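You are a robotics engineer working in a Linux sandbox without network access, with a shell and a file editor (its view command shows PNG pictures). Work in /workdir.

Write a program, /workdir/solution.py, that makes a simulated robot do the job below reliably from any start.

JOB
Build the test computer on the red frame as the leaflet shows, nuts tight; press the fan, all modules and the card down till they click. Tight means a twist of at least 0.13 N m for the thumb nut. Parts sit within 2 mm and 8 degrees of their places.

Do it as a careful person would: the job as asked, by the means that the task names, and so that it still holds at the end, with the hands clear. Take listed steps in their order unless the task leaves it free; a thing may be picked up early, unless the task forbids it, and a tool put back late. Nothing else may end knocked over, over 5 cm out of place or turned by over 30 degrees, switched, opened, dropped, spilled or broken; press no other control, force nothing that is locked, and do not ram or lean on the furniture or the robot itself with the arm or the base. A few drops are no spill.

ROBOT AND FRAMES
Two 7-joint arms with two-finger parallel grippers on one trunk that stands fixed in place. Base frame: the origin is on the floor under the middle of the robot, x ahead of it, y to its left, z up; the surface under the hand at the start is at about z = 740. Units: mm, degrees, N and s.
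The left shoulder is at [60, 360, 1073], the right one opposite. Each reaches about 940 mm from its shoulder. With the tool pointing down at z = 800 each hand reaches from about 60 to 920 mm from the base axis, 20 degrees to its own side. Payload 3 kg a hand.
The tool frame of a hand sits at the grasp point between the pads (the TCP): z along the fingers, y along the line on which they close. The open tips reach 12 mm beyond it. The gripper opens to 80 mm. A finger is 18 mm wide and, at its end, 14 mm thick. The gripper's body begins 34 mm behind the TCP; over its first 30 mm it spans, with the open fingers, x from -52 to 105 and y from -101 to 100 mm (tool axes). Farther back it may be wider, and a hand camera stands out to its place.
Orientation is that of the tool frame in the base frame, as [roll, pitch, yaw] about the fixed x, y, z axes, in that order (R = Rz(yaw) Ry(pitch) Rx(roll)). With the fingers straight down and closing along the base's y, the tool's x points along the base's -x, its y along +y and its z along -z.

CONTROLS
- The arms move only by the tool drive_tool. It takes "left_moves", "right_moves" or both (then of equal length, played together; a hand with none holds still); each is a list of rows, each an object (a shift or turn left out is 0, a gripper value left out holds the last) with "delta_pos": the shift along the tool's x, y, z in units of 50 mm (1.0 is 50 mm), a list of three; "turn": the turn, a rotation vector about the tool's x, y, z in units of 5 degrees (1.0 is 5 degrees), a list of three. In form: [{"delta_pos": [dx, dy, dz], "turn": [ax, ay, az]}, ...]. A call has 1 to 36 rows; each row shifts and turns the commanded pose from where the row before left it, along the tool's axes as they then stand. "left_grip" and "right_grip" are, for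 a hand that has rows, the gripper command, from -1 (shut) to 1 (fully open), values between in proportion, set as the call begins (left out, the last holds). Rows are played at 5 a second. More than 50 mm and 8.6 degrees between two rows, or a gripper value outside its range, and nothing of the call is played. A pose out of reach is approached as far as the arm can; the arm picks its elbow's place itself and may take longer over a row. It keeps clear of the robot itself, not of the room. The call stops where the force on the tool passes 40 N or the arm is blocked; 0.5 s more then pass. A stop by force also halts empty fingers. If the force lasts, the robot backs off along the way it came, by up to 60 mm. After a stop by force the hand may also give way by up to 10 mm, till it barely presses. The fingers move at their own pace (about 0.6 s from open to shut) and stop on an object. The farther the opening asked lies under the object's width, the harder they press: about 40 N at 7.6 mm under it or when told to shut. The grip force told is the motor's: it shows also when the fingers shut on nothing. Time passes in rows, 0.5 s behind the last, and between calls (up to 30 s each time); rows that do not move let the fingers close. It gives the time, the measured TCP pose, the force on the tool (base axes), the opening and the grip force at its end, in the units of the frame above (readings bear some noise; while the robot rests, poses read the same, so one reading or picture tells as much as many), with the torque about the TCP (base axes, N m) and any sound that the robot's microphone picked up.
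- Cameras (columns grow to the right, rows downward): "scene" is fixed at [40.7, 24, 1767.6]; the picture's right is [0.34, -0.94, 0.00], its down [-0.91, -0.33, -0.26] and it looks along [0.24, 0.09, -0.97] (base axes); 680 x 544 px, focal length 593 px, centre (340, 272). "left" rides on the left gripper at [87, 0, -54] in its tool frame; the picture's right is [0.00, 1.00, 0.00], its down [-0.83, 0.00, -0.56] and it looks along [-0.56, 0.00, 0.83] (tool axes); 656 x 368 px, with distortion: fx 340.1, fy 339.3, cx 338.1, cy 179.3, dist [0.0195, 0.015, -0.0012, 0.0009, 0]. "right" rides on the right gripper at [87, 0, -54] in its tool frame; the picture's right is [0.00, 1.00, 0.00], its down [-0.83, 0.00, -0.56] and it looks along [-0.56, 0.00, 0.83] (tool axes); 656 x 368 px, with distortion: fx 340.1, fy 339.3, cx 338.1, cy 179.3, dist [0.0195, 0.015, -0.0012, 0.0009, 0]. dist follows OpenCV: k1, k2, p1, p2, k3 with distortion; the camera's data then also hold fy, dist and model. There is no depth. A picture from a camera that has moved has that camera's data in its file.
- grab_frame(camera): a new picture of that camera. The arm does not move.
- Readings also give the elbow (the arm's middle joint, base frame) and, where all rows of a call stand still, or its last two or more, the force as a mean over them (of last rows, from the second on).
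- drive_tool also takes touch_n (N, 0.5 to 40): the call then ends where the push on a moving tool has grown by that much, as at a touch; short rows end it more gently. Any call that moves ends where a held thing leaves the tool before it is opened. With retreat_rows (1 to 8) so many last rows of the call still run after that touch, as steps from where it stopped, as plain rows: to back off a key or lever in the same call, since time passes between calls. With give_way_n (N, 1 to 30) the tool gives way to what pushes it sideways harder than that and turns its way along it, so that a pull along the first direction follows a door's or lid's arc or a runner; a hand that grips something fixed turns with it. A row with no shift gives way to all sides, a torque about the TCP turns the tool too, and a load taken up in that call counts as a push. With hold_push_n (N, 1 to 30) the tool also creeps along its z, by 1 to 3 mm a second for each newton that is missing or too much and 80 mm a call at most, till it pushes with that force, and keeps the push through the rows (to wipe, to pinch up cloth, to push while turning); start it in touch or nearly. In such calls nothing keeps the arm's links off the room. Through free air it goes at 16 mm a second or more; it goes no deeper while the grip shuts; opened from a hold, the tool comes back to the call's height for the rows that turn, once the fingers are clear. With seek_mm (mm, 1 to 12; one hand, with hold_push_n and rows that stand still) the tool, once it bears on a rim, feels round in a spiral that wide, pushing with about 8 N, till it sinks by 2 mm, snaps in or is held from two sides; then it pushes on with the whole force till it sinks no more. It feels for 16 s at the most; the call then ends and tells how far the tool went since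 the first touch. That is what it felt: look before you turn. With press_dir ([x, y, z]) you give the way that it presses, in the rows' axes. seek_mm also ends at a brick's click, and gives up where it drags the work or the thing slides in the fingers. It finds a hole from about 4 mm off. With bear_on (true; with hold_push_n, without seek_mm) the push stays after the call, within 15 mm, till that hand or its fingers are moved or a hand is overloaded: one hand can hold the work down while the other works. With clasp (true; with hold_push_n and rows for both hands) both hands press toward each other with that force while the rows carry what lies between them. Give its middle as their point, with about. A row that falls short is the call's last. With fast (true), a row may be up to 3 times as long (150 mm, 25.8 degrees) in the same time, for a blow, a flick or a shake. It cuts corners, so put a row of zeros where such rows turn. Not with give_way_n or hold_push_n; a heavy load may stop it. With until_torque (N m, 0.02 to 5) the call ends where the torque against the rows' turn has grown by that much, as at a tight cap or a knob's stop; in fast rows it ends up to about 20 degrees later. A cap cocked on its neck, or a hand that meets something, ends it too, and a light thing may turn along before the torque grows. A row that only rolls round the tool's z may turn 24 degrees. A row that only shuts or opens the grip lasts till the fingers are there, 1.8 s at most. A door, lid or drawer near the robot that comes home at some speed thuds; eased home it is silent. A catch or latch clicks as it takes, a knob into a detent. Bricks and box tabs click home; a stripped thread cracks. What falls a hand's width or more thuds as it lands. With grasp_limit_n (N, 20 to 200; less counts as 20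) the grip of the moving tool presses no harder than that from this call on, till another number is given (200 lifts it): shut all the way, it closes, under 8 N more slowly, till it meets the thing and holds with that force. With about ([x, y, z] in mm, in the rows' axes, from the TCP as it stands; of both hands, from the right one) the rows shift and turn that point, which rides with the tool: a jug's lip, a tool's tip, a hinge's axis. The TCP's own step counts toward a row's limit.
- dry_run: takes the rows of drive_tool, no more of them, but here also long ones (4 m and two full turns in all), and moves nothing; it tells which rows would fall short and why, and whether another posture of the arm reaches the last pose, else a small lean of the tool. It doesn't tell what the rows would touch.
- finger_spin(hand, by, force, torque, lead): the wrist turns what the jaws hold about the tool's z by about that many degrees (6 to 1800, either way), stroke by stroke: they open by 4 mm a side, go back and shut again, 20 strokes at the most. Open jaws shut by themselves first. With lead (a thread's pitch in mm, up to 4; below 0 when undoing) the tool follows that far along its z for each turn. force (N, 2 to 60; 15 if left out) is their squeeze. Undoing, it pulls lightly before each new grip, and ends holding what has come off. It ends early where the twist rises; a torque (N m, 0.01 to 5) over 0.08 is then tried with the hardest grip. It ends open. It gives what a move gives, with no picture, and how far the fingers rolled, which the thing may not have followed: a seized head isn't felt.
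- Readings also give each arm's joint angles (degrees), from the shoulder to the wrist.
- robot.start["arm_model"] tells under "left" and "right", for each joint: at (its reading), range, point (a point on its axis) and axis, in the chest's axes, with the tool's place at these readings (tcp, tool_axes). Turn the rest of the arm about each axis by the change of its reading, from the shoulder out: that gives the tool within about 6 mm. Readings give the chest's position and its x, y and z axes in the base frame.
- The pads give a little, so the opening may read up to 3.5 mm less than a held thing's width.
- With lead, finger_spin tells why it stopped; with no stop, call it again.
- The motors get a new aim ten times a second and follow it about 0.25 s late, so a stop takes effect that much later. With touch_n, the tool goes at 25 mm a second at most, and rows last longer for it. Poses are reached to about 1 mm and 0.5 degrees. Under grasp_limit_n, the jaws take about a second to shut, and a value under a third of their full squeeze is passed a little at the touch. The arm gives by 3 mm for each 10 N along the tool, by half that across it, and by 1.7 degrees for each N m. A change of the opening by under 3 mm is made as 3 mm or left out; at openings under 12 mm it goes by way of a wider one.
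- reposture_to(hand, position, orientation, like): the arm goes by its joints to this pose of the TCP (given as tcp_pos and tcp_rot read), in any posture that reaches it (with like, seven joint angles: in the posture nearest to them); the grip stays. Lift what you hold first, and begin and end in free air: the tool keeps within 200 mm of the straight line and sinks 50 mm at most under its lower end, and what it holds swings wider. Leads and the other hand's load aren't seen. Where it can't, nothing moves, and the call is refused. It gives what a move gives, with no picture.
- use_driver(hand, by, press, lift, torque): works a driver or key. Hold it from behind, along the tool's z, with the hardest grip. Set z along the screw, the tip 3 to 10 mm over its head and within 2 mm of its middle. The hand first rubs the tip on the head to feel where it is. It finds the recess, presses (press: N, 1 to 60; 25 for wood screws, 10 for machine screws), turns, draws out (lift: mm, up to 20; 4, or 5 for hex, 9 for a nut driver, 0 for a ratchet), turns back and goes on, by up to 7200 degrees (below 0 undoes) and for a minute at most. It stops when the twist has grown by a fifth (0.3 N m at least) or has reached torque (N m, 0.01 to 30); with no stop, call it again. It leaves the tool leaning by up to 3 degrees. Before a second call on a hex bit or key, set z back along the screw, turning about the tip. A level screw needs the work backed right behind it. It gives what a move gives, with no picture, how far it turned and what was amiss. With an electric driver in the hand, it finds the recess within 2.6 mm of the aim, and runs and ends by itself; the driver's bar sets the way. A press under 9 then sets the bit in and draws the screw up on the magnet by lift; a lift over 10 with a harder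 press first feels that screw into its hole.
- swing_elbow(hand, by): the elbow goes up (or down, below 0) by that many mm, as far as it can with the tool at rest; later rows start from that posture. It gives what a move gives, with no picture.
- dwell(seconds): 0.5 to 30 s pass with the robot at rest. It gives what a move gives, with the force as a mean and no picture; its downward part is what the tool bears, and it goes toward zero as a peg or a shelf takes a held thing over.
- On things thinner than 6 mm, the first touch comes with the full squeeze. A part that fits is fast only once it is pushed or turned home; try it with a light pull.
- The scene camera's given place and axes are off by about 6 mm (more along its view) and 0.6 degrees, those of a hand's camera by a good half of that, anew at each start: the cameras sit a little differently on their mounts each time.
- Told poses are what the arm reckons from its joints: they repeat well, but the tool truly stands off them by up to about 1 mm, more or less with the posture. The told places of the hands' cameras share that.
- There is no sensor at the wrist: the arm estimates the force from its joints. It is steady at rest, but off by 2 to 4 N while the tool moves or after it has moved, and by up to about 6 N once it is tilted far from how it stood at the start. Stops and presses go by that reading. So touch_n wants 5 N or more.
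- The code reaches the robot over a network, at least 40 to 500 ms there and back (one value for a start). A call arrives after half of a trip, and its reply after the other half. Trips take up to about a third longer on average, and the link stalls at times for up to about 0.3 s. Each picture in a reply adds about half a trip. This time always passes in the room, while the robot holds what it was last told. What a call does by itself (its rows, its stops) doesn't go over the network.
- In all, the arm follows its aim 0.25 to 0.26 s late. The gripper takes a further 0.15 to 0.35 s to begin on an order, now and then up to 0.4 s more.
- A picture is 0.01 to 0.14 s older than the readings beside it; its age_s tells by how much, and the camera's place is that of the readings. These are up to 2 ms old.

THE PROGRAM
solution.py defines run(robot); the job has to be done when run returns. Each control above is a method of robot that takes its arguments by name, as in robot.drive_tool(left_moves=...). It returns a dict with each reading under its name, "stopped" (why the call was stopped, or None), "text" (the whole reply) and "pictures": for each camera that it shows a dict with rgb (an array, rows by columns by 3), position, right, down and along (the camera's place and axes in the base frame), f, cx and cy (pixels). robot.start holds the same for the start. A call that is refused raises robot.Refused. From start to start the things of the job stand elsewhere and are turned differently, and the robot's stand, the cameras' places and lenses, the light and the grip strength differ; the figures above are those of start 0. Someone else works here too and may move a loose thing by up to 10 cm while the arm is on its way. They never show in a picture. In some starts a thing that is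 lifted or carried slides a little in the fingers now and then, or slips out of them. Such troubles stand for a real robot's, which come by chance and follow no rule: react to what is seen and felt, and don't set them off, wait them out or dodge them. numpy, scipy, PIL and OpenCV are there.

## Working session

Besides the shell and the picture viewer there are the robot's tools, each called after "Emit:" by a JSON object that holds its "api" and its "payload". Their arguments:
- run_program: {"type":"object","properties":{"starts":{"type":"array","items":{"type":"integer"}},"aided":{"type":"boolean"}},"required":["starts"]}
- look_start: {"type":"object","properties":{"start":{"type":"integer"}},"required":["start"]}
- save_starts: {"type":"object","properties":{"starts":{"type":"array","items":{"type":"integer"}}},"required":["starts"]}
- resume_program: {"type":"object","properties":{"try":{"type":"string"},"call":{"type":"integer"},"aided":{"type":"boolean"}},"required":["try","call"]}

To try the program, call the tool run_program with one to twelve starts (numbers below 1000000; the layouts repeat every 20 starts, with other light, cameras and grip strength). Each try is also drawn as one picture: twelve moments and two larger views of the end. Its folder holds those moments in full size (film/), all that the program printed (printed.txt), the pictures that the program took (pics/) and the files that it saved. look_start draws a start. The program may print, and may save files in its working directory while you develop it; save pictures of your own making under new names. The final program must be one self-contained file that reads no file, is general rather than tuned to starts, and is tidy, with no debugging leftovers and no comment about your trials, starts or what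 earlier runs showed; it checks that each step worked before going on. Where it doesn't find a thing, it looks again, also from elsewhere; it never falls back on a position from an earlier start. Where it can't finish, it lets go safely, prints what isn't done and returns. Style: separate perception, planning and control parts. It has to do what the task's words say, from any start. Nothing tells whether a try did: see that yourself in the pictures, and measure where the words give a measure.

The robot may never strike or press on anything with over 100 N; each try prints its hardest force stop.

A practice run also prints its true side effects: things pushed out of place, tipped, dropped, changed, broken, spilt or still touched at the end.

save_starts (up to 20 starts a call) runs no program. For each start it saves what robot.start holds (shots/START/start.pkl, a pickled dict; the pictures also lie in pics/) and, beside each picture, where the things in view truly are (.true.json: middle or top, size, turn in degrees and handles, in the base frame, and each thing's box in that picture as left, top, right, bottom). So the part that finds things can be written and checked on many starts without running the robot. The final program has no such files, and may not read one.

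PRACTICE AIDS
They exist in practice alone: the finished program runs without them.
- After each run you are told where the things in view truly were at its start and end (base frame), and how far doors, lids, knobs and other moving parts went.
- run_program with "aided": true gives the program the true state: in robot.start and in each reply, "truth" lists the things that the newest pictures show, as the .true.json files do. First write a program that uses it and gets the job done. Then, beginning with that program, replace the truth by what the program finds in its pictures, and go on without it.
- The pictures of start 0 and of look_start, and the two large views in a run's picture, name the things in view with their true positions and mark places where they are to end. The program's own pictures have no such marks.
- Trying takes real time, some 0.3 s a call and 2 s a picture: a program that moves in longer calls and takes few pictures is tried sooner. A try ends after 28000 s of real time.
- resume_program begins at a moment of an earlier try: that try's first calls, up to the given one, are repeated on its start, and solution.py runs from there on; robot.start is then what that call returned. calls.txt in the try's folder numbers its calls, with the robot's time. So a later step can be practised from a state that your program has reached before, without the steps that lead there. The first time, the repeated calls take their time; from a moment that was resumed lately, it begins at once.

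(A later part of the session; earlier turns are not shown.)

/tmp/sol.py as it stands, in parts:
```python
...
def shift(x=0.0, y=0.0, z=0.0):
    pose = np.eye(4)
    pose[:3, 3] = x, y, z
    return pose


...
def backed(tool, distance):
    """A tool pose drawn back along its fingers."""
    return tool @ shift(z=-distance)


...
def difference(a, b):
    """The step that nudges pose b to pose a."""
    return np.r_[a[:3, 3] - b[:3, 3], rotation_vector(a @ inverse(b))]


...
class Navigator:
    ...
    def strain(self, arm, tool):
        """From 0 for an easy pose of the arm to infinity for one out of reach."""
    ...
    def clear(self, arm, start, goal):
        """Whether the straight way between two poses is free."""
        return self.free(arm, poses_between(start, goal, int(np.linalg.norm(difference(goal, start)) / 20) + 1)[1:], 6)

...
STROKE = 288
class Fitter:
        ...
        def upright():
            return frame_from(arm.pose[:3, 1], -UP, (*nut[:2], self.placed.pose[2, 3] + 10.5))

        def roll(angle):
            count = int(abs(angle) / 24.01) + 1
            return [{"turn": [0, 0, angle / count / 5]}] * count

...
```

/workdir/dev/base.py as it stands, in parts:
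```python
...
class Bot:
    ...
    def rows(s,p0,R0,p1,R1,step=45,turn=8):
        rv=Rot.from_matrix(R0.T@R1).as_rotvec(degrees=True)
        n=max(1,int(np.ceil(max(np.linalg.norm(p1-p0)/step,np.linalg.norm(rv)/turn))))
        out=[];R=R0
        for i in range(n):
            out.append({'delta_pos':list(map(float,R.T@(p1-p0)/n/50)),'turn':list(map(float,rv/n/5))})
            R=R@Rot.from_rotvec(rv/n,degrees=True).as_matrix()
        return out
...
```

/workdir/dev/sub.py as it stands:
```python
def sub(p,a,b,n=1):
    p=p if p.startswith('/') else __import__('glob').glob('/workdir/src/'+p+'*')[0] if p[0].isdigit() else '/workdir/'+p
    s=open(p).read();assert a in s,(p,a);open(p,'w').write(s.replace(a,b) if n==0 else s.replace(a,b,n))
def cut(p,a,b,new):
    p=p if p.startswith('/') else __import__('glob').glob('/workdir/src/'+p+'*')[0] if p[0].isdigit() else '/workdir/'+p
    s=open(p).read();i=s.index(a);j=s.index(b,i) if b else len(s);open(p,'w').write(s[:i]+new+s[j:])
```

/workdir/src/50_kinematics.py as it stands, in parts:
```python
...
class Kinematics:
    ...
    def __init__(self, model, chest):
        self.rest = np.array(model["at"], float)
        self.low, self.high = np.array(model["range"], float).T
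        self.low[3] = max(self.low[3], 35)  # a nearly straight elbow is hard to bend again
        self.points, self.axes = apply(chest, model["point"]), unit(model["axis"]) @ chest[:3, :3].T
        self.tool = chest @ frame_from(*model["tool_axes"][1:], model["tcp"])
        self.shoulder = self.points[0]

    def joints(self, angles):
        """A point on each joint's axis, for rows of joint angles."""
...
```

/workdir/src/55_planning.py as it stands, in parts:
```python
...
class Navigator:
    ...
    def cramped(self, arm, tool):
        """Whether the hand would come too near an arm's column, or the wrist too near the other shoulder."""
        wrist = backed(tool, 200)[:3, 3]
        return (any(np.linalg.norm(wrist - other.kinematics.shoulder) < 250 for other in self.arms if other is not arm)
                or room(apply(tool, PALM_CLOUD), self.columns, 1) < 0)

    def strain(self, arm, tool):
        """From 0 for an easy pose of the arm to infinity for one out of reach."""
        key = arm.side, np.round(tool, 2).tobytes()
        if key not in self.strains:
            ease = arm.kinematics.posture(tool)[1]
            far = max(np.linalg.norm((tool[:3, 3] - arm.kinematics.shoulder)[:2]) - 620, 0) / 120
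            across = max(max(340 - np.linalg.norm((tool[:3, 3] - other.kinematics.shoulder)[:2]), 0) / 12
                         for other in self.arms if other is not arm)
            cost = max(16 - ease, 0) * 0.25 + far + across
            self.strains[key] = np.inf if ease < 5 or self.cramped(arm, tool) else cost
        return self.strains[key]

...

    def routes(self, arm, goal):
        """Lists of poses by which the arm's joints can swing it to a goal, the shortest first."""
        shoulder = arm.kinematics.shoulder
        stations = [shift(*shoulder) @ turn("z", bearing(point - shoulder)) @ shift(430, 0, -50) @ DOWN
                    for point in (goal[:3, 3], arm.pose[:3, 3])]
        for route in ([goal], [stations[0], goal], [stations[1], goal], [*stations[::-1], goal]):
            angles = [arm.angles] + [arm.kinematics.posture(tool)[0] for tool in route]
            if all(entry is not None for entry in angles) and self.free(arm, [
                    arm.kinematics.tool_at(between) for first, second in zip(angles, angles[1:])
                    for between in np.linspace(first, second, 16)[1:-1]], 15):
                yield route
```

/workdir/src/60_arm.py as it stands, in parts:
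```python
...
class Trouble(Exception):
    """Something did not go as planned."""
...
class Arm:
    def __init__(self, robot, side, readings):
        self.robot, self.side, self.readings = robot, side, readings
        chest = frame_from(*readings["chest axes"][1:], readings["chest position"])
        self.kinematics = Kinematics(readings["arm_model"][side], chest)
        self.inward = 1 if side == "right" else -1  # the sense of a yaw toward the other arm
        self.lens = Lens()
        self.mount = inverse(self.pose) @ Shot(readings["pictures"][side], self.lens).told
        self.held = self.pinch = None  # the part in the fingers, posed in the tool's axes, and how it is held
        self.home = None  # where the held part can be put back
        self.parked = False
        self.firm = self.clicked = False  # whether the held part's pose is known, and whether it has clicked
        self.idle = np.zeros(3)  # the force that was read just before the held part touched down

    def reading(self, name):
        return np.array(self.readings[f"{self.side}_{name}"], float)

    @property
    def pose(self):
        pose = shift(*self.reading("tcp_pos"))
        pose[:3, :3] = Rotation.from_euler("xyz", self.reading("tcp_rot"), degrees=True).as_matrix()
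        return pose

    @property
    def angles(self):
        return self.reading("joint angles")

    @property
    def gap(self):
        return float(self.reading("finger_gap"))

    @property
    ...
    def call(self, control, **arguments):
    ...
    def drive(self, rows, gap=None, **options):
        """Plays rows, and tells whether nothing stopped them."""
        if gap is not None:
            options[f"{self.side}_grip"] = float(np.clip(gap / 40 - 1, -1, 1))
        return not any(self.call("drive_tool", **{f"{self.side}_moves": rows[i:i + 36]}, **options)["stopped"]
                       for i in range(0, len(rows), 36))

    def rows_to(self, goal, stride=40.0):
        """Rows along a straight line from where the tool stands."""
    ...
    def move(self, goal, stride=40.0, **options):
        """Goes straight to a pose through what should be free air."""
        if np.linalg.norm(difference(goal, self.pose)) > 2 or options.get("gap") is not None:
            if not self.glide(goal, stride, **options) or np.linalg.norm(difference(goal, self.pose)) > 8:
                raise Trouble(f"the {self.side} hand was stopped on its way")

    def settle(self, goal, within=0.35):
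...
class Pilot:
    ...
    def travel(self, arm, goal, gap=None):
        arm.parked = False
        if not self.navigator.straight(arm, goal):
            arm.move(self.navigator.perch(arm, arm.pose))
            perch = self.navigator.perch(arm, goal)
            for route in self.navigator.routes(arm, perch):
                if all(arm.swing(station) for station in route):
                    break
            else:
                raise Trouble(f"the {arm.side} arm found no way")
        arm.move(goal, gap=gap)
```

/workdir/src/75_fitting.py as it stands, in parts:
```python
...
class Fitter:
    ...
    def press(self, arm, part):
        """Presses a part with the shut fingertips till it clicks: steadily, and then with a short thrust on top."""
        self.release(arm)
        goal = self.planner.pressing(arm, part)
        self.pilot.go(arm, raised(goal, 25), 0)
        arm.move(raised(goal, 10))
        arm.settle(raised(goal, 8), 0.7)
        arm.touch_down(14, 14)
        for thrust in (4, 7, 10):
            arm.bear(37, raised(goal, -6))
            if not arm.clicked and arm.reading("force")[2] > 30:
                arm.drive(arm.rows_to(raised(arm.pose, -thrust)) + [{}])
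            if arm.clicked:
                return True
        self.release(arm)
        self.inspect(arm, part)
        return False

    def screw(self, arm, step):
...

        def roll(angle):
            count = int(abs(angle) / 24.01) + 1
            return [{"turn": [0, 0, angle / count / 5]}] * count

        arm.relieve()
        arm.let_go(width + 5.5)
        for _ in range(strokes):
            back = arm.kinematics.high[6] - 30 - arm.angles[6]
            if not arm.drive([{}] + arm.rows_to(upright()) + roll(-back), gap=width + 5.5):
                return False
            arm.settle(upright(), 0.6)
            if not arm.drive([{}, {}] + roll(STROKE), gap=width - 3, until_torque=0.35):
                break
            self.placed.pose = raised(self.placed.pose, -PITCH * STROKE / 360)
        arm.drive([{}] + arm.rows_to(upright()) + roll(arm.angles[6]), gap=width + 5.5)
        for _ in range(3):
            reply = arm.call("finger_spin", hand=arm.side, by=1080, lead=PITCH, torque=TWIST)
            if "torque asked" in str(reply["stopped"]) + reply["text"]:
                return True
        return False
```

```bash
cd /workdir && f=runs/032_start127; grep -n "REFUSED" $f/log.txt | cut -c1-260 | head -12; n=$(grep -n "REFUSED" $f/log.txt | head -1 | cut -d: -f1); sed -n "$((n-4)),$((n+16))p" $f/log.txt | cut -c1-250; cat src/56_grasping.py
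```

```text
186: 378 1068   REFUSED reposture_to it found no way there; nothing moved
187: 380 1070   REFUSED reposture_to it found no way there; nothing moved
188: 382 1071   REFUSED reposture_to it found no way there; nothing moved
189: 385 1073   REFUSED reposture_to it found no way there; nothing moved
192: 386 1073   REFUSED reposture_to it found no way there; nothing moved
193: 388 1075   REFUSED reposture_to it found no way there; nothing moved
194: 390 1076   REFUSED reposture_to it found no way there; nothing moved
195: 393 1078   REFUSED reposture_to it found no way there; nothing moved
201: 405 1099   REFUSED reposture_to it found no way there; nothing moved
202: 407 1102   REFUSED reposture_to it found no way there; nothing moved
203: 409 1104   REFUSED reposture_to it found no way there; nothing moved
204: 412 1106   REFUSED reposture_to it found no way there; nothing moved
 366 1048   reloc nut 0.31 [-0.2 -0.1  0.  -0.  -0.   0. ] t180 TRUE[-0.7 -0.3  0.2] t180 y57.0
 368 1052   closed gap 17.4 [-0.   0.2  0.3] F [-0.7 -1.6 -0.6]
 373 1060   held 0.51 [-0.4  0.  -0.2 -0.   0.2  0. ] [ 1.2  0.  12.6]
 376 1066   take nut [ 286.3 -116.5  757.3] t89 right cost 13.7 lean 29 open 33 rest 
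 378 1068   REFUSED reposture_to it found no way there; nothing moved
 380 1070   REFUSED reposture_to it found no way there; nothing moved
 382 1071   REFUSED reposture_to it found no way there; nothing moved
 385 1073   REFUSED reposture_to it found no way there; nothing moved
 385 1073   TROUBLE Trouble the right arm found no way
 385 1073   take nut [ 286.3 -116.5  757.3] t89 right cost 18.7 lean 29 open 33 rest 
 386 1073   REFUSED reposture_to it found no way there; nothing moved
 388 1075   REFUSED reposture_to it found no way there; nothing moved
 390 1076   REFUSED reposture_to it found no way there; nothing moved
 393 1078   REFUSED reposture_to it found no way there; nothing moved
 393 1078   TROUBLE Trouble the right arm found no way
 393 1078   take nut [ 286.3 -116.5  757.3] t89 left cost 17.7 lean 44 open 33 rest 
 397 1088   reloc nut 0.58 [ 1.1 -0.8  0.   0.   0.   0.2] t89 TRUE[ 0.6  0.3 -0.3] t90 y90.0
 399 1092   reloc nut 0.72 [ 0.  -0.2  0.  -0.   0.  -0.5] t89 TRUE[ 0.6  0.5 -0.3] t90 y90.0
 402 1096   closed gap 17.7 [ 0.2 -0.5  0.4] F [-0.6 -0.7 -2.1]
 405 1099   REFUSED reposture_to it found no way there; nothing moved
 407 1102   REFUSED reposture_to it found no way there; nothing moved
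# ----------------------------------------------------------------------------
# Planning, third part: how a part gets from where it lies to its seat
# ----------------------------------------------------------------------------

ON_ITS_SIDE = 12  # the cost of each quarter turn by which a part that is set down still has to be righted


class Grip:
    """A pinch with the tool's pose in the part's axes."""

    def __init__(self, pinch, pose, cost):
        self.pinch, self.pose, self.cost = pinch, pose, cost
        self.openings = [min(max(pinch.width + spare, 13), WIDEST) for spare in (13, 6)]
        self.release = min(max(pinch.width + 2.5, 12.5), WIDEST)


def grips(part):
    """The grips from above on a part as it lies, the best first."""
    found, twists = [], [turn("y", tilt) @ turn("z", flip) for tilt in np.arange(-180, 180, 7.5) for flip in (0, 180)]
    for pinch, twist in itertools.product(part.kind.pinches, twists):
        tool = backed(part.pose @ pinch.pose @ twist, pinch.depth)
        if tool[2, 2] < -0.67 and abs(tool[2, 1]) < 0.45:
            lean, upward = lean_of(tool), unit(UP - tool[:3, 1] * tool[2, 1])
            askew = min(angle_between(tool[:3, 2], sense * axis) for axis in part.pose[:3, :3].T for sense in (1, -1))
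            leeway = max(lean / 9, askew / 6.5 * part.kind.thin, np.linalg.norm(part.pose[2, :3] * pinch.leeway))
            for lift in np.arange(0, 1.6 + leeway, 1.5):
                pose = inverse(part.pose) @ shift(*lift * upward) @ tool
                found.append(Grip(pinch, pose, pinch.cost + 0.4 * lift + (lean / 25) ** 2 + 4 * tool[2, 1] ** 2))
    return sorted(found, key=lambda grip: grip.cost)


def righting(kind, grip):
    """The cost and the tool's pitch for setting a part down as upright as it can be left.

    A round part may be let go while it still leans, as it then tips over by itself.
    """
    best, hand = (np.inf, None), np.r_[finger_cloud(round(grip.openings[1])), PALM_CLOUD + (0, 0, 3)]
    for pitch in np.arange(-45, 48, 3.75):
        tool = turn("y", pitch) @ DOWN
        part = Part(kind, tool @ inverse(grip.pose))
        quarters = round(part.tilt / 90) if kind.round else int(kind.thin)
        lean = part.slope if kind.thin else abs(part.tilt - 90 * quarters)
        cost = ON_ITS_SIDE * quarters + (lean / 8) ** 2
        if cost < best[0] and lean < (21 if kind.round else 8):
            if apply(tool, hand)[:, 2].min() > part.cloud[:, 2].min() + 0.5:
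                best = cost, pitch
    return best


def ways_down(part):
    """The grips with which a part can be set down, each with the cost and the tool's pitch for that."""
    options = [(*righting(part.kind, grip), grip) for grip in grips(part)
               if abs((part.pose @ grip.pose)[2, 1]) < 0.15 or not part.kind.round or abs(part.tilt - 90) > 70]
    return sorted((option for option in options if option[0] < np.inf), key=lambda option: option[0] + option[2].cost)


class Plan:
    """Who takes a part with which grip and opening, and where it is to go.

    It goes to its seat, or else to a pose on the mat (rest), or else to a pose in the air (meeting), where the
    other hand goes on by a second plan.
    """

    def __init__(self, cost, arm=None, grip=None, opening=None, rest=None, meeting=None, second=None):
        self.cost, self.arm, self.grip, self.opening = cost, arm, grip, opening
        self.rest, self.meeting, self.second = rest, meeting, second


class Planner:
    def __init__(self, navigator):
        self.scene, self.arms, self.strain = navigator.scene, navigator.arms, navigator.strain
        self.failed = []  # arms and tool poses with which a part could not be taken

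    @staticmethod
    def crowding(tool, gap, obstacles, least=0.3):
        """From 0 for a hand with room to infinity for one that would touch something."""
        free = hand_room(tool, gap, obstacles)
        return np.inf if free < least else 0.8 * max(2 - free, 0) + 0.1 * max(6 - free, 0)

    def taking(self, arm, part, grip, obstacles=None):
        """The cost of taking a part, and the opening to come with."""
        tool, obstacles = part.pose @ grip.pose, obstacles or self.scene.obstacles(part)
        closing = hand_room(tool, grip.pinch.width, obstacles)
        if closing < 0.2:
            return np.inf, None
        cost = grip.cost + 2 * max(1.5 - closing, 0) + self.strain(arm, tool) + 0.7 * arm.parked
        for other, pose in self.failed:
            step = difference(tool, pose)
            cost += (np.linalg.norm(step[:3]) < 20) * (3 * (other is arm) + 2 * (np.linalg.norm(step[3:]) < 20))
        if cost < np.inf:
            cost += 0.5 * self.strain(arm, backed(tool, HOVER))
        if cost < np.inf and hand_room(tool, grip.openings[1], [part]) > 0.3:
            crowding, opening = min((self.crowding(tool, opening, obstacles) + extra, opening)
                                    for opening, extra in zip(grip.openings, (0, 0.8)))
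            if crowding < np.inf and all(hand_room(backed(tool, back), opening, obstacles) > 1 for back in (25, HOVER)):
                return cost + crowding, opening
        return np.inf, None

    def seating(self, arm, grip, step, start=None, part=None, slack=0):
        """The cost of putting a part in its seat, and the turn in which it goes there."""
        seat, options = self.scene.seat(step), []
        for alike in step.kind.alike:
            tool = seat @ alike @ grip.pose
            lean = angle_between(tool[:3, 2], -seat[:3, 2])
            if lean <= grip.pinch.lean + slack * (grip.pinch.lean > 0):
                twist = 0 if start is None else np.linalg.norm(difference(tool, start)[3:]) / 200
                options.append(((lean / 12) ** 2 + twist, alike, tool))
        best = np.inf, None
        for cost, alike, tool in sorted(options, key=lambda option: option[0]):
            if cost < best[0]:
                cost += self.strain(arm, tool)
            if cost < best[0] - 0.2:
                cost += self.crowding(tool, grip.pinch.width - 1, self.scene.obstacles(part), -0.5)
            if cost < best[0] - 0.2 and self.strain(arm, raised(tool, HOVER)) < np.inf:
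                best = cost, alike
        turning = self.strain(arm, seat @ shift(z=15) @ turn("z", 90) @ DOWN) if step.fastening == "screw" else 0
        return best[0] + turning, best[1]

    def plan(self, part, step):
        """The best way to get a part into its seat, or a step nearer to it."""
        best = self.direct(part, step)
        if best.cost > 12 and part.kind.thin:
            best = min(best, self.hand_over(part, step), key=lambda plan: plan.cost)
        if best.cost > (25 if part.kind.thin else 12):
            best = min(best, self.set_down(part, step), key=lambda plan: plan.cost)
        return best

    def direct(self, part, step):
        best = Plan(np.inf)
        usable = [grip for grip in grips(part)
                  if min(lean_of(alike @ grip.pose) for alike in part.kind.alike) <= grip.pinch.lean]
        for tried, grip in enumerate(usable):
            if grip.cost + 0.02 * tried >= best.cost - 0.3:
                break
            for arm in self.arms:
                cost, opening = self.taking(arm, part, grip)
                if cost < best.cost - 0.2:
                    cost += self.seating(arm, grip, step, part.pose @ grip.pose, part)[0]
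                    best = min(best, Plan(cost, arm, grip, opening), key=lambda plan: plan.cost)
        return best

    def regrip(self, arm, part):
        """How to take hold of a part in its seat, to turn it."""
        best, obstacles = Plan(np.inf), self.scene.obstacles(part)
        for grip in grips(part):
            if grip.pinch.cost == 0 and lean_of(grip.pose) <= min(grip.pinch.lean, 8):
                tool, opening = part.pose @ grip.pose, grip.openings[1]
                if hand_room(tool, opening, obstacles) < 0.3:
                    opening = grip.pinch.width + 2.5
                cost = grip.cost + self.strain(arm, tool) + np.linalg.norm(difference(tool, arm.pose)[3:]) / 100
                cost += self.crowding(tool, opening, obstacles, -1.5)
                best = min(best, Plan(cost, arm, grip, opening), key=lambda plan: plan.cost)
        return best

    def pressing(self, arm, part):
        """The best pose for shut fingertips that lie across the top of a part in its seat."""
        obstacles, top = self.scene.obstacles(part), part.pose @ shift(z=part.shape.bounds[1, 2] + TIPS)
        return min((top @ turn("z", yaw) @ DOWN for yaw in (90, -90, 60, -60, 120, -120)),
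                   key=lambda tool: self.strain(arm, tool) + self.crowding(tool, 0, obstacles, -1)
                   + np.linalg.norm(difference(tool, arm.pose)[3:]) / 200)

    def free_places(self, part):
        """Places on the mat with room for a part, the best first."""
        points = apply(self.scene.mat.pose, [(x, y, -10) for x in range(-300, 361, 15) for y in range(-170, 101, 15)])
        obstacles = self.scene.obstacles(part, self.scene.mat)
        size = part.shape.radius if part.kind.round else np.median(np.diff(part.shape.bounds, axis=0)) / 2
        free = np.min([body.distance(points + (0, 0, z)) for body in obstacles for z in (8, 30)], 0) - size
        edge = np.min([points[:, :2] - points[:, :2].min(0), points[:, :2].max(0) - points[:, :2]], (0, 2))
        reach = np.array([np.linalg.norm((points - arm.kinematics.shoulder)[:, :2], axis=1) for arm in self.arms])
        usable = (free > 14) & (edge + 8 > size) & ((reach > 340) & (reach < 680)).any(0)
        order = np.argsort(np.linalg.norm(points - part.middle, axis=1) / 15 - np.minimum(free, 50))
        places = []
        for point in points[order][usable[order]]:
            if len(places) < 8 and all(np.linalg.norm(point - other) > 50 for other in places):
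                places.append(point)
        return places

    def resting(self, arm, part, grip, pitch, places, sequel=lambda rest: 0):
        """The cost of setting a part down, with that of what is to follow, and its pose as it is let go."""
        best, obstacles = (np.inf, None), self.scene.obstacles(part)
        for rank, point in enumerate(places):
            for yaw in yaws(30):
                rest = Part(part.kind, yaw @ turn("y", pitch) @ DOWN @ inverse(grip.pose))
                rest.pose = shift(*point - (*rest.middle[:2], rest.cloud[:, 2].min())) @ rest.pose
                tool = rest.pose @ grip.pose
                cost = 0.3 * rank + self.strain(arm, tool)
                if cost < best[0] - 0.3 and room(rest.cloud, self.scene.obstacles(part, self.scene.mat)) < 6:
                    continue
                if cost < best[0] - 0.3:
                    cost += self.crowding(tool, grip.openings[1], obstacles) + self.strain(arm, raised(tool, HOVER))
                if cost < best[0] - 0.3:
                    best = min(best, (cost + sequel(rest), rest.pose), key=lambda entry: entry[0])
            if best[0] < 0.3 * rank + 3:
                break
        return best

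    def way_back(self, arm):
        """A pose in which the held part can be let go."""
        part, grip = Part(arm.held.kind, arm.home), arm.grip
        tool = part.pose @ grip.pose
        if self.strain(arm, tool) + self.crowding(tool, grip.openings[1], self.scene.obstacles(), -1) < np.inf:
            return part.pose
        return self.resting(arm, part, grip, righting(part.kind, grip)[1] or 0, self.free_places(part))[1]

    def onward(self, part, step, stance):
        """Arms and grips that bring a part on from the way it rests, each with the cost of what follows."""
        if part.kind.thin:
            return [(giver, grip, second.cost) for giver, taker in itertools.permutations(self.arms)
                    for second in self.seconds(taker, part, step) if lean_of(second.grip.pose) < 1
                    for grip in grips(stance)[:16] if self.apart(grip, second.grip)]
        if stance.tilt > 45:
            return [(arm, grip, 0) for cost, _, grip in ways_down(stance) for arm in self.arms
                    if cost < ON_ITS_SIDE * round(stance.tilt / 90)]
        tops = grips(stance)[:12]
        seatings = [min(self.seating(arm, grip, step, part=part)[0] for grip in tops[:2]) for arm in self.arms]
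        return [(arm, grip, cost) for grip in tops for arm, cost in zip(self.arms, seatings)]

    def sequel(self, part, step):
        """A function that tells how hard it is to go on with a part once it has been set down in some pose."""
        ways = {}

        def cost_after(rest):
            later = Part(part.kind, rest.pose)
            later.pose = settled(later, self.scene)
            stance = tuple(np.round(later.pose[2, :3]))
            if stance not in ways:
                ways[stance] = self.onward(part, step, later)
            for arm, grip, more in ways[stance]:
                cost = more + self.taking(arm, later, grip, self.scene.obstacles(part))[0] - grip.cost
                if cost < 8:
                    return cost / 2
            return np.inf

        return cost_after

    def set_down(self, part, step):
        """A way to put a part on the mat, where it is more upright or easier to reach."""
        best, places, sequel = Plan(np.inf), self.free_places(part), self.sequel(part, step)
        for cost, pitch, grip in ways_down(part) if places else ():
            if 6 + cost + grip.cost >= best.cost - 4:
                break
            for arm in self.arms:
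                taking, opening = self.taking(arm, part, grip)
                if 6 + cost + taking < best.cost - 2:
                    more, rest = self.resting(arm, part, grip, pitch, places, sequel)
                    best = min(best, Plan(6 + cost + taking + more, arm, grip, opening, rest), key=lambda plan: plan.cost)
        return best

    def seconds(self, taker, part, step):
        """Plans for an arm to take a part by its top from the other hand and to seat it, the best first."""
        plans = [Plan(grip.cost + self.seating(taker, grip, step, part=part)[0], taker, grip, grip.openings[0])
                 for grip in grips(Part(part.kind, np.eye(4)))
                 if lean_of(grip.pose) <= grip.pinch.lean and grip.cost < grip.pinch.cost + 0.4]
        return sorted((plan for plan in plans if plan.cost < np.inf), key=lambda plan: plan.cost)

    def hand_over(self, part, step):
        """A way for one hand to lift a thin part and for the other to take it by its top."""
        best = Plan(np.inf)
        for giver, taker in itertools.permutations(self.arms):
            seconds = self.seconds(taker, part, step)
            for grip in grips(part):
                if 8 + grip.cost >= best.cost - 1:
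                    break
                cost, opening = self.taking(giver, part, grip)
                for second in seconds:
                    if 8 + cost + second.cost < best.cost - 0.5 and self.apart(grip, second.grip):
                        more, meeting = self.meeting(giver, grip, taker, second.grip)
                        if 8 + cost + second.cost + more < best.cost:
                            best = Plan(8 + cost + second.cost + more, giver, grip, opening, meeting=meeting, second=second)
        return best

    @staticmethod
    def apart(first, second):
        """Whether two hands on one part keep clear of each other, also as the second comes and the first goes."""
        return all(hand_room(backed(second.pose, coming), second.openings[0],
                             hand_bodies(backed(first.pose, going), first.openings[1])) > 4
                   for coming, going in ((0, 0), (20, 0), (HOVER, 0), (0, 20), (0, HOVER)))

    def meeting(self, giver, first, taker, second):
        """The cost of the best pose in the air for a part that both hands hold, each leaning in from its own side."""
        a, b = first.pose[:3, 2], second.pose[:3, 2]
        across = unit(taker.kinematics.shoulder - giver.kinematics.shoulder)
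        middle = (giver.kinematics.shoulder + taker.kinematics.shoulder) / 2
        upright = frame_from(across, -UP, (0, 0, 0)) @ inverse(frame_from(a - b, a + b, first.pose[:3, 3]))
        best = np.inf, None
        for ahead, yaw, roll, pitch in itertools.product((400, 330), (0, -25, 25), (0, -18, 18), (0, -25, 25)):
            pose = shift(middle[0] + ahead, middle[1], CARRYING_HEIGHT + 50) @ turn([roll, pitch, yaw]) @ upright
            cost = (abs(yaw) + abs(roll) + abs(pitch)) / 60
            for (arm, grip), back in itertools.product(((giver, first), (taker, second)), (0, 2 * HOVER)):
                if cost < best[0]:
                    cost += 0.5 * self.strain(arm, backed(pose @ grip.pose, back))
            if cost < best[0] and min(hand_room(pose @ grip.pose, 20, self.scene.obstacles()) for grip in (first, second)) > 7:
                best = cost, pose
        return best
```

```bash
cd /workdir && cat > dev/e.py <<'EOF'
from sub import *
sub('50','''        self.shoulder = self.points[0]
''','''        self.shoulder = self.points[0]
        self.sense = np.sign(self.axes[6] @ self.tool[:3, 2])  # how the last joint goes with a roll of the tool
''')
sub('75','''            back = arm.kinematics.high[6] - 30 - arm.angles[6]
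            if not arm.drive([{}] + arm.rows_to(upright()) + roll(-back), gap=width + 5.5):
''','''            if not arm.drive([{}] + arm.rows_to(upright()) + roll(arm.roll_to_middle - STROKE / 2 + 10), gap=width + 5.5):
''')
sub('75','roll(arm.angles[6])','roll(arm.roll_to_middle)')
sub('60','''    @property
    def gap(self):''','''    @property
    def roll_to_middle(self):
        """The roll of the tool that brings the last joint to the middle of its range."""
        return self.kinematics.sense * ((self.kinematics.low + self.kinematics.high) / 2 - self.angles)[6]

    @property
    def gap(self):''')
sub('60','''        return not any(self.call("drive_tool", **{f"{self.side}_moves": rows[i:i + 36]}, **options)["stopped"]
                       for i in range(0, len(rows), 36))
''','''        for i in range(0, len(rows), 36):
            reply = self.call("drive_tool", **{f"{self.side}_moves": rows[i:i + 36]}, **options)
            self.short = "out of reach" in reply["text"]
            if reply["stopped"] or self.short:
                return False
        return True
''')
sub('60','''        self.parked = False
        self.firm''','''        self.parked = self.short = False  # whether it is out of the way, and whether its last rows were out of reach
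        self.barred = []  # poses that it has failed to reach
        self.firm''')
sub('60','''> 8:
                raise Trouble(f"the {self.side} hand was stopped''','''> 8:
                self.barred += [goal] * self.short
                raise Trouble(f"the {self.side} hand was stopped''')
cut('60','''            for route in self.navigator.routes(arm, perch):''','''        arm.move(goal, gap=gap)''','''            if not self.swing(arm, perch):
                arm.move(self.navigator.porch(arm, arm.pose))
                if not self.swing(arm, self.navigator.porch(arm, perch)):
                    arm.barred.append(goal)
                    raise Trouble(f"the {arm.side} arm found no way")
                arm.move(perch)
''')
sub('60','''        arm.move(goal, gap=gap)''','''        arm.move(goal, gap=gap)

    def swing(self, arm, goal):
        return any(all(arm.swing(station) for station in route) for route in self.navigator.routes(arm, goal))''')
sub('55','backed(tool, 200)','backed(tool, 160)')
sub('55','< 250 for other','< 235 for other')
sub('55','self.columns, 1) < 0)','self.columns, 1) < -5)')
sub('55','''        key = arm.side, np.round''','''        if any(np.linalg.norm(difference(tool, pose) * (1, 1, 0.4, 2, 2, 1)) < 30 for pose in arm.barred):
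            return np.inf
        key = arm.side, np.round''')
sub('55','''    def routes(self''','''    def porch(self, arm, tool):
        """A pose farther from the trunk, where the arm has more room to swing, with a straight way to this one."""
        for out in (150, 100, 50):
            porch = shift(out, 0, 30) @ tool
            if tool[0, 3] < 420 and self.strain(arm, porch) < np.inf and self.clear(arm, tool, porch):
                return porch
        return tool

    def routes(self''')
sub('75','(4, 7, 10)','(6, 9, 12)')
EOF
cat dev/sub.py; dev/py dev/e.py; grep -n "PROCESSORS = " -A8 src/26_kinds.py; grep -n "class A" -A12 dev/t_plan.py; tail -30 src/60_arm.py
```

```text
def sub(p,a,b,n=1):
    p=p if p.startswith('/') else __import__('glob').glob('/workdir/src/'+p+'*')[0] if p[0].isdigit() else '/workdir/'+p
    s=open(p).read();assert a in s,(p,a);open(p,'w').write(s.replace(a,b) if n==0 else s.replace(a,b,n))
def cut(p,a,b,new):
    p=p if p.startswith('/') else __import__('glob').glob('/workdir/src/'+p+'*')[0] if p[0].isdigit() else '/workdir/'+p
    s=open(p).read();i=s.index(a);j=s.index(b,i) if b else len(s);open(p,'w').write(s[:i]+new+s[j:])
61:PROCESSORS = Kind("processor", PROCESSOR, "green", 22, tipped("y", 90, 0),
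62-                  [Pinch((0, 0, 0.9), Y, 38, 10), Pinch((0, 0, 3.2), Y, 31.4, 10.9, 10, 3)],
63-                  stands=[shift(-282, -135, -3) @ turn("z", 5)])
64-CELLS = Kind("clock cell", CELL, "bright", 8, tipped("x", 180, 0) + tipped("x", 0, 90),
65-             [Pinch((x, 0, 16.5), Y, 3.2, 8, 46, abs(x) / 4) for x in (0, 4, -4)],
66-             [shift(z=10) @ turn("y", angle) @ shift(z=-10) for angle in range(-45, 46, 15)],
67-             [shift(353, -10, -10) @ turn("z", 90)], thin=True)
68-SINKS = Kind("heat sink", SINK, "ribbed", 25, tipped("y", 180, 0), [Pinch((0, 0, 21), Y, 50, 8)], yaws(180))
69-FANS = Kind("fan", FAN, "hub", 8, tipped("y", 90, 0), [Pinch((0, 0, 7.5), across, 50, 7.5, 16) for across in (X, Y)],
2:class A:
3-    def __init__(s,side,st):
4-        chest=frame_from(*st["chest axes"][1:],st["chest position"]);s.side=side;s.kinematics=Kinematics(st["arm_model"][side],chest);s.parked=False;s.held=None;s.pose=placed(DOWN,(400,0,1000));s.gap=80
5-def scene_of(k):
6-    f=f'/tmp/scene{k}.pkl';names={v.name:v for v in KIT}
7-    if not os.path.exists(f):
8-        S,F,T=survey(k);F.pose[2,3]=758;sc=Scene();sc.lay_out(F);V=TopView(S,sc)
9-        for kind,n in KIT.items(): sc.loose+=find_parts(kind,n,S,V,sc)[:n]
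10-        pickle.dump((F.pose,[(p.kind.name,p.pose) for p in sc.loose]),open(f,'wb'))
11-    F,P=pickle.load(open(f,'rb'));sc=Scene();sc.lay_out(Body(FRAME,F));sc.loose=[Part(names[n],p) for n,p in P];return sc
12-def job(k):
13-    sc=scene_of(k);st=pickle.load(open(f'/workdir/shots/{k}/start.pkl','rb'));arms=[A(s,st) for s in ('left','right')];pl=Planner(Navigator(sc,arms));out=[];t0=time.time()
14-    for step in STEPS:

    def __init__(self, navigator):
        self.navigator = navigator

    def go(self, arm, goal, gap=None):
        for other in self.navigator.arms:
            if other is not arm:
                self.park(other)
        self.travel(arm, goal, gap)

    def park(self, arm):
        if not arm.parked:
            self.travel(arm, PARKING[arm.side])
            arm.parked = True

    def travel(self, arm, goal, gap=None):
        arm.parked = False
        if not self.navigator.straight(arm, goal):
            arm.move(self.navigator.perch(arm, arm.pose))
            perch = self.navigator.perch(arm, goal)
            if not self.swing(arm, perch):
                arm.move(self.navigator.porch(arm, arm.pose))
                if not self.swing(arm, self.navigator.porch(arm, perch)):
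                    arm.barred.append(goal)
                    raise Trouble(f"the {arm.side} arm found no way")
                arm.move(perch)
        arm.move(goal, gap=gap)

    def swing(self, arm, goal):
        return any(all(arm.swing(station) for station in route) for route in self.navigator.routes(arm, goal))
```

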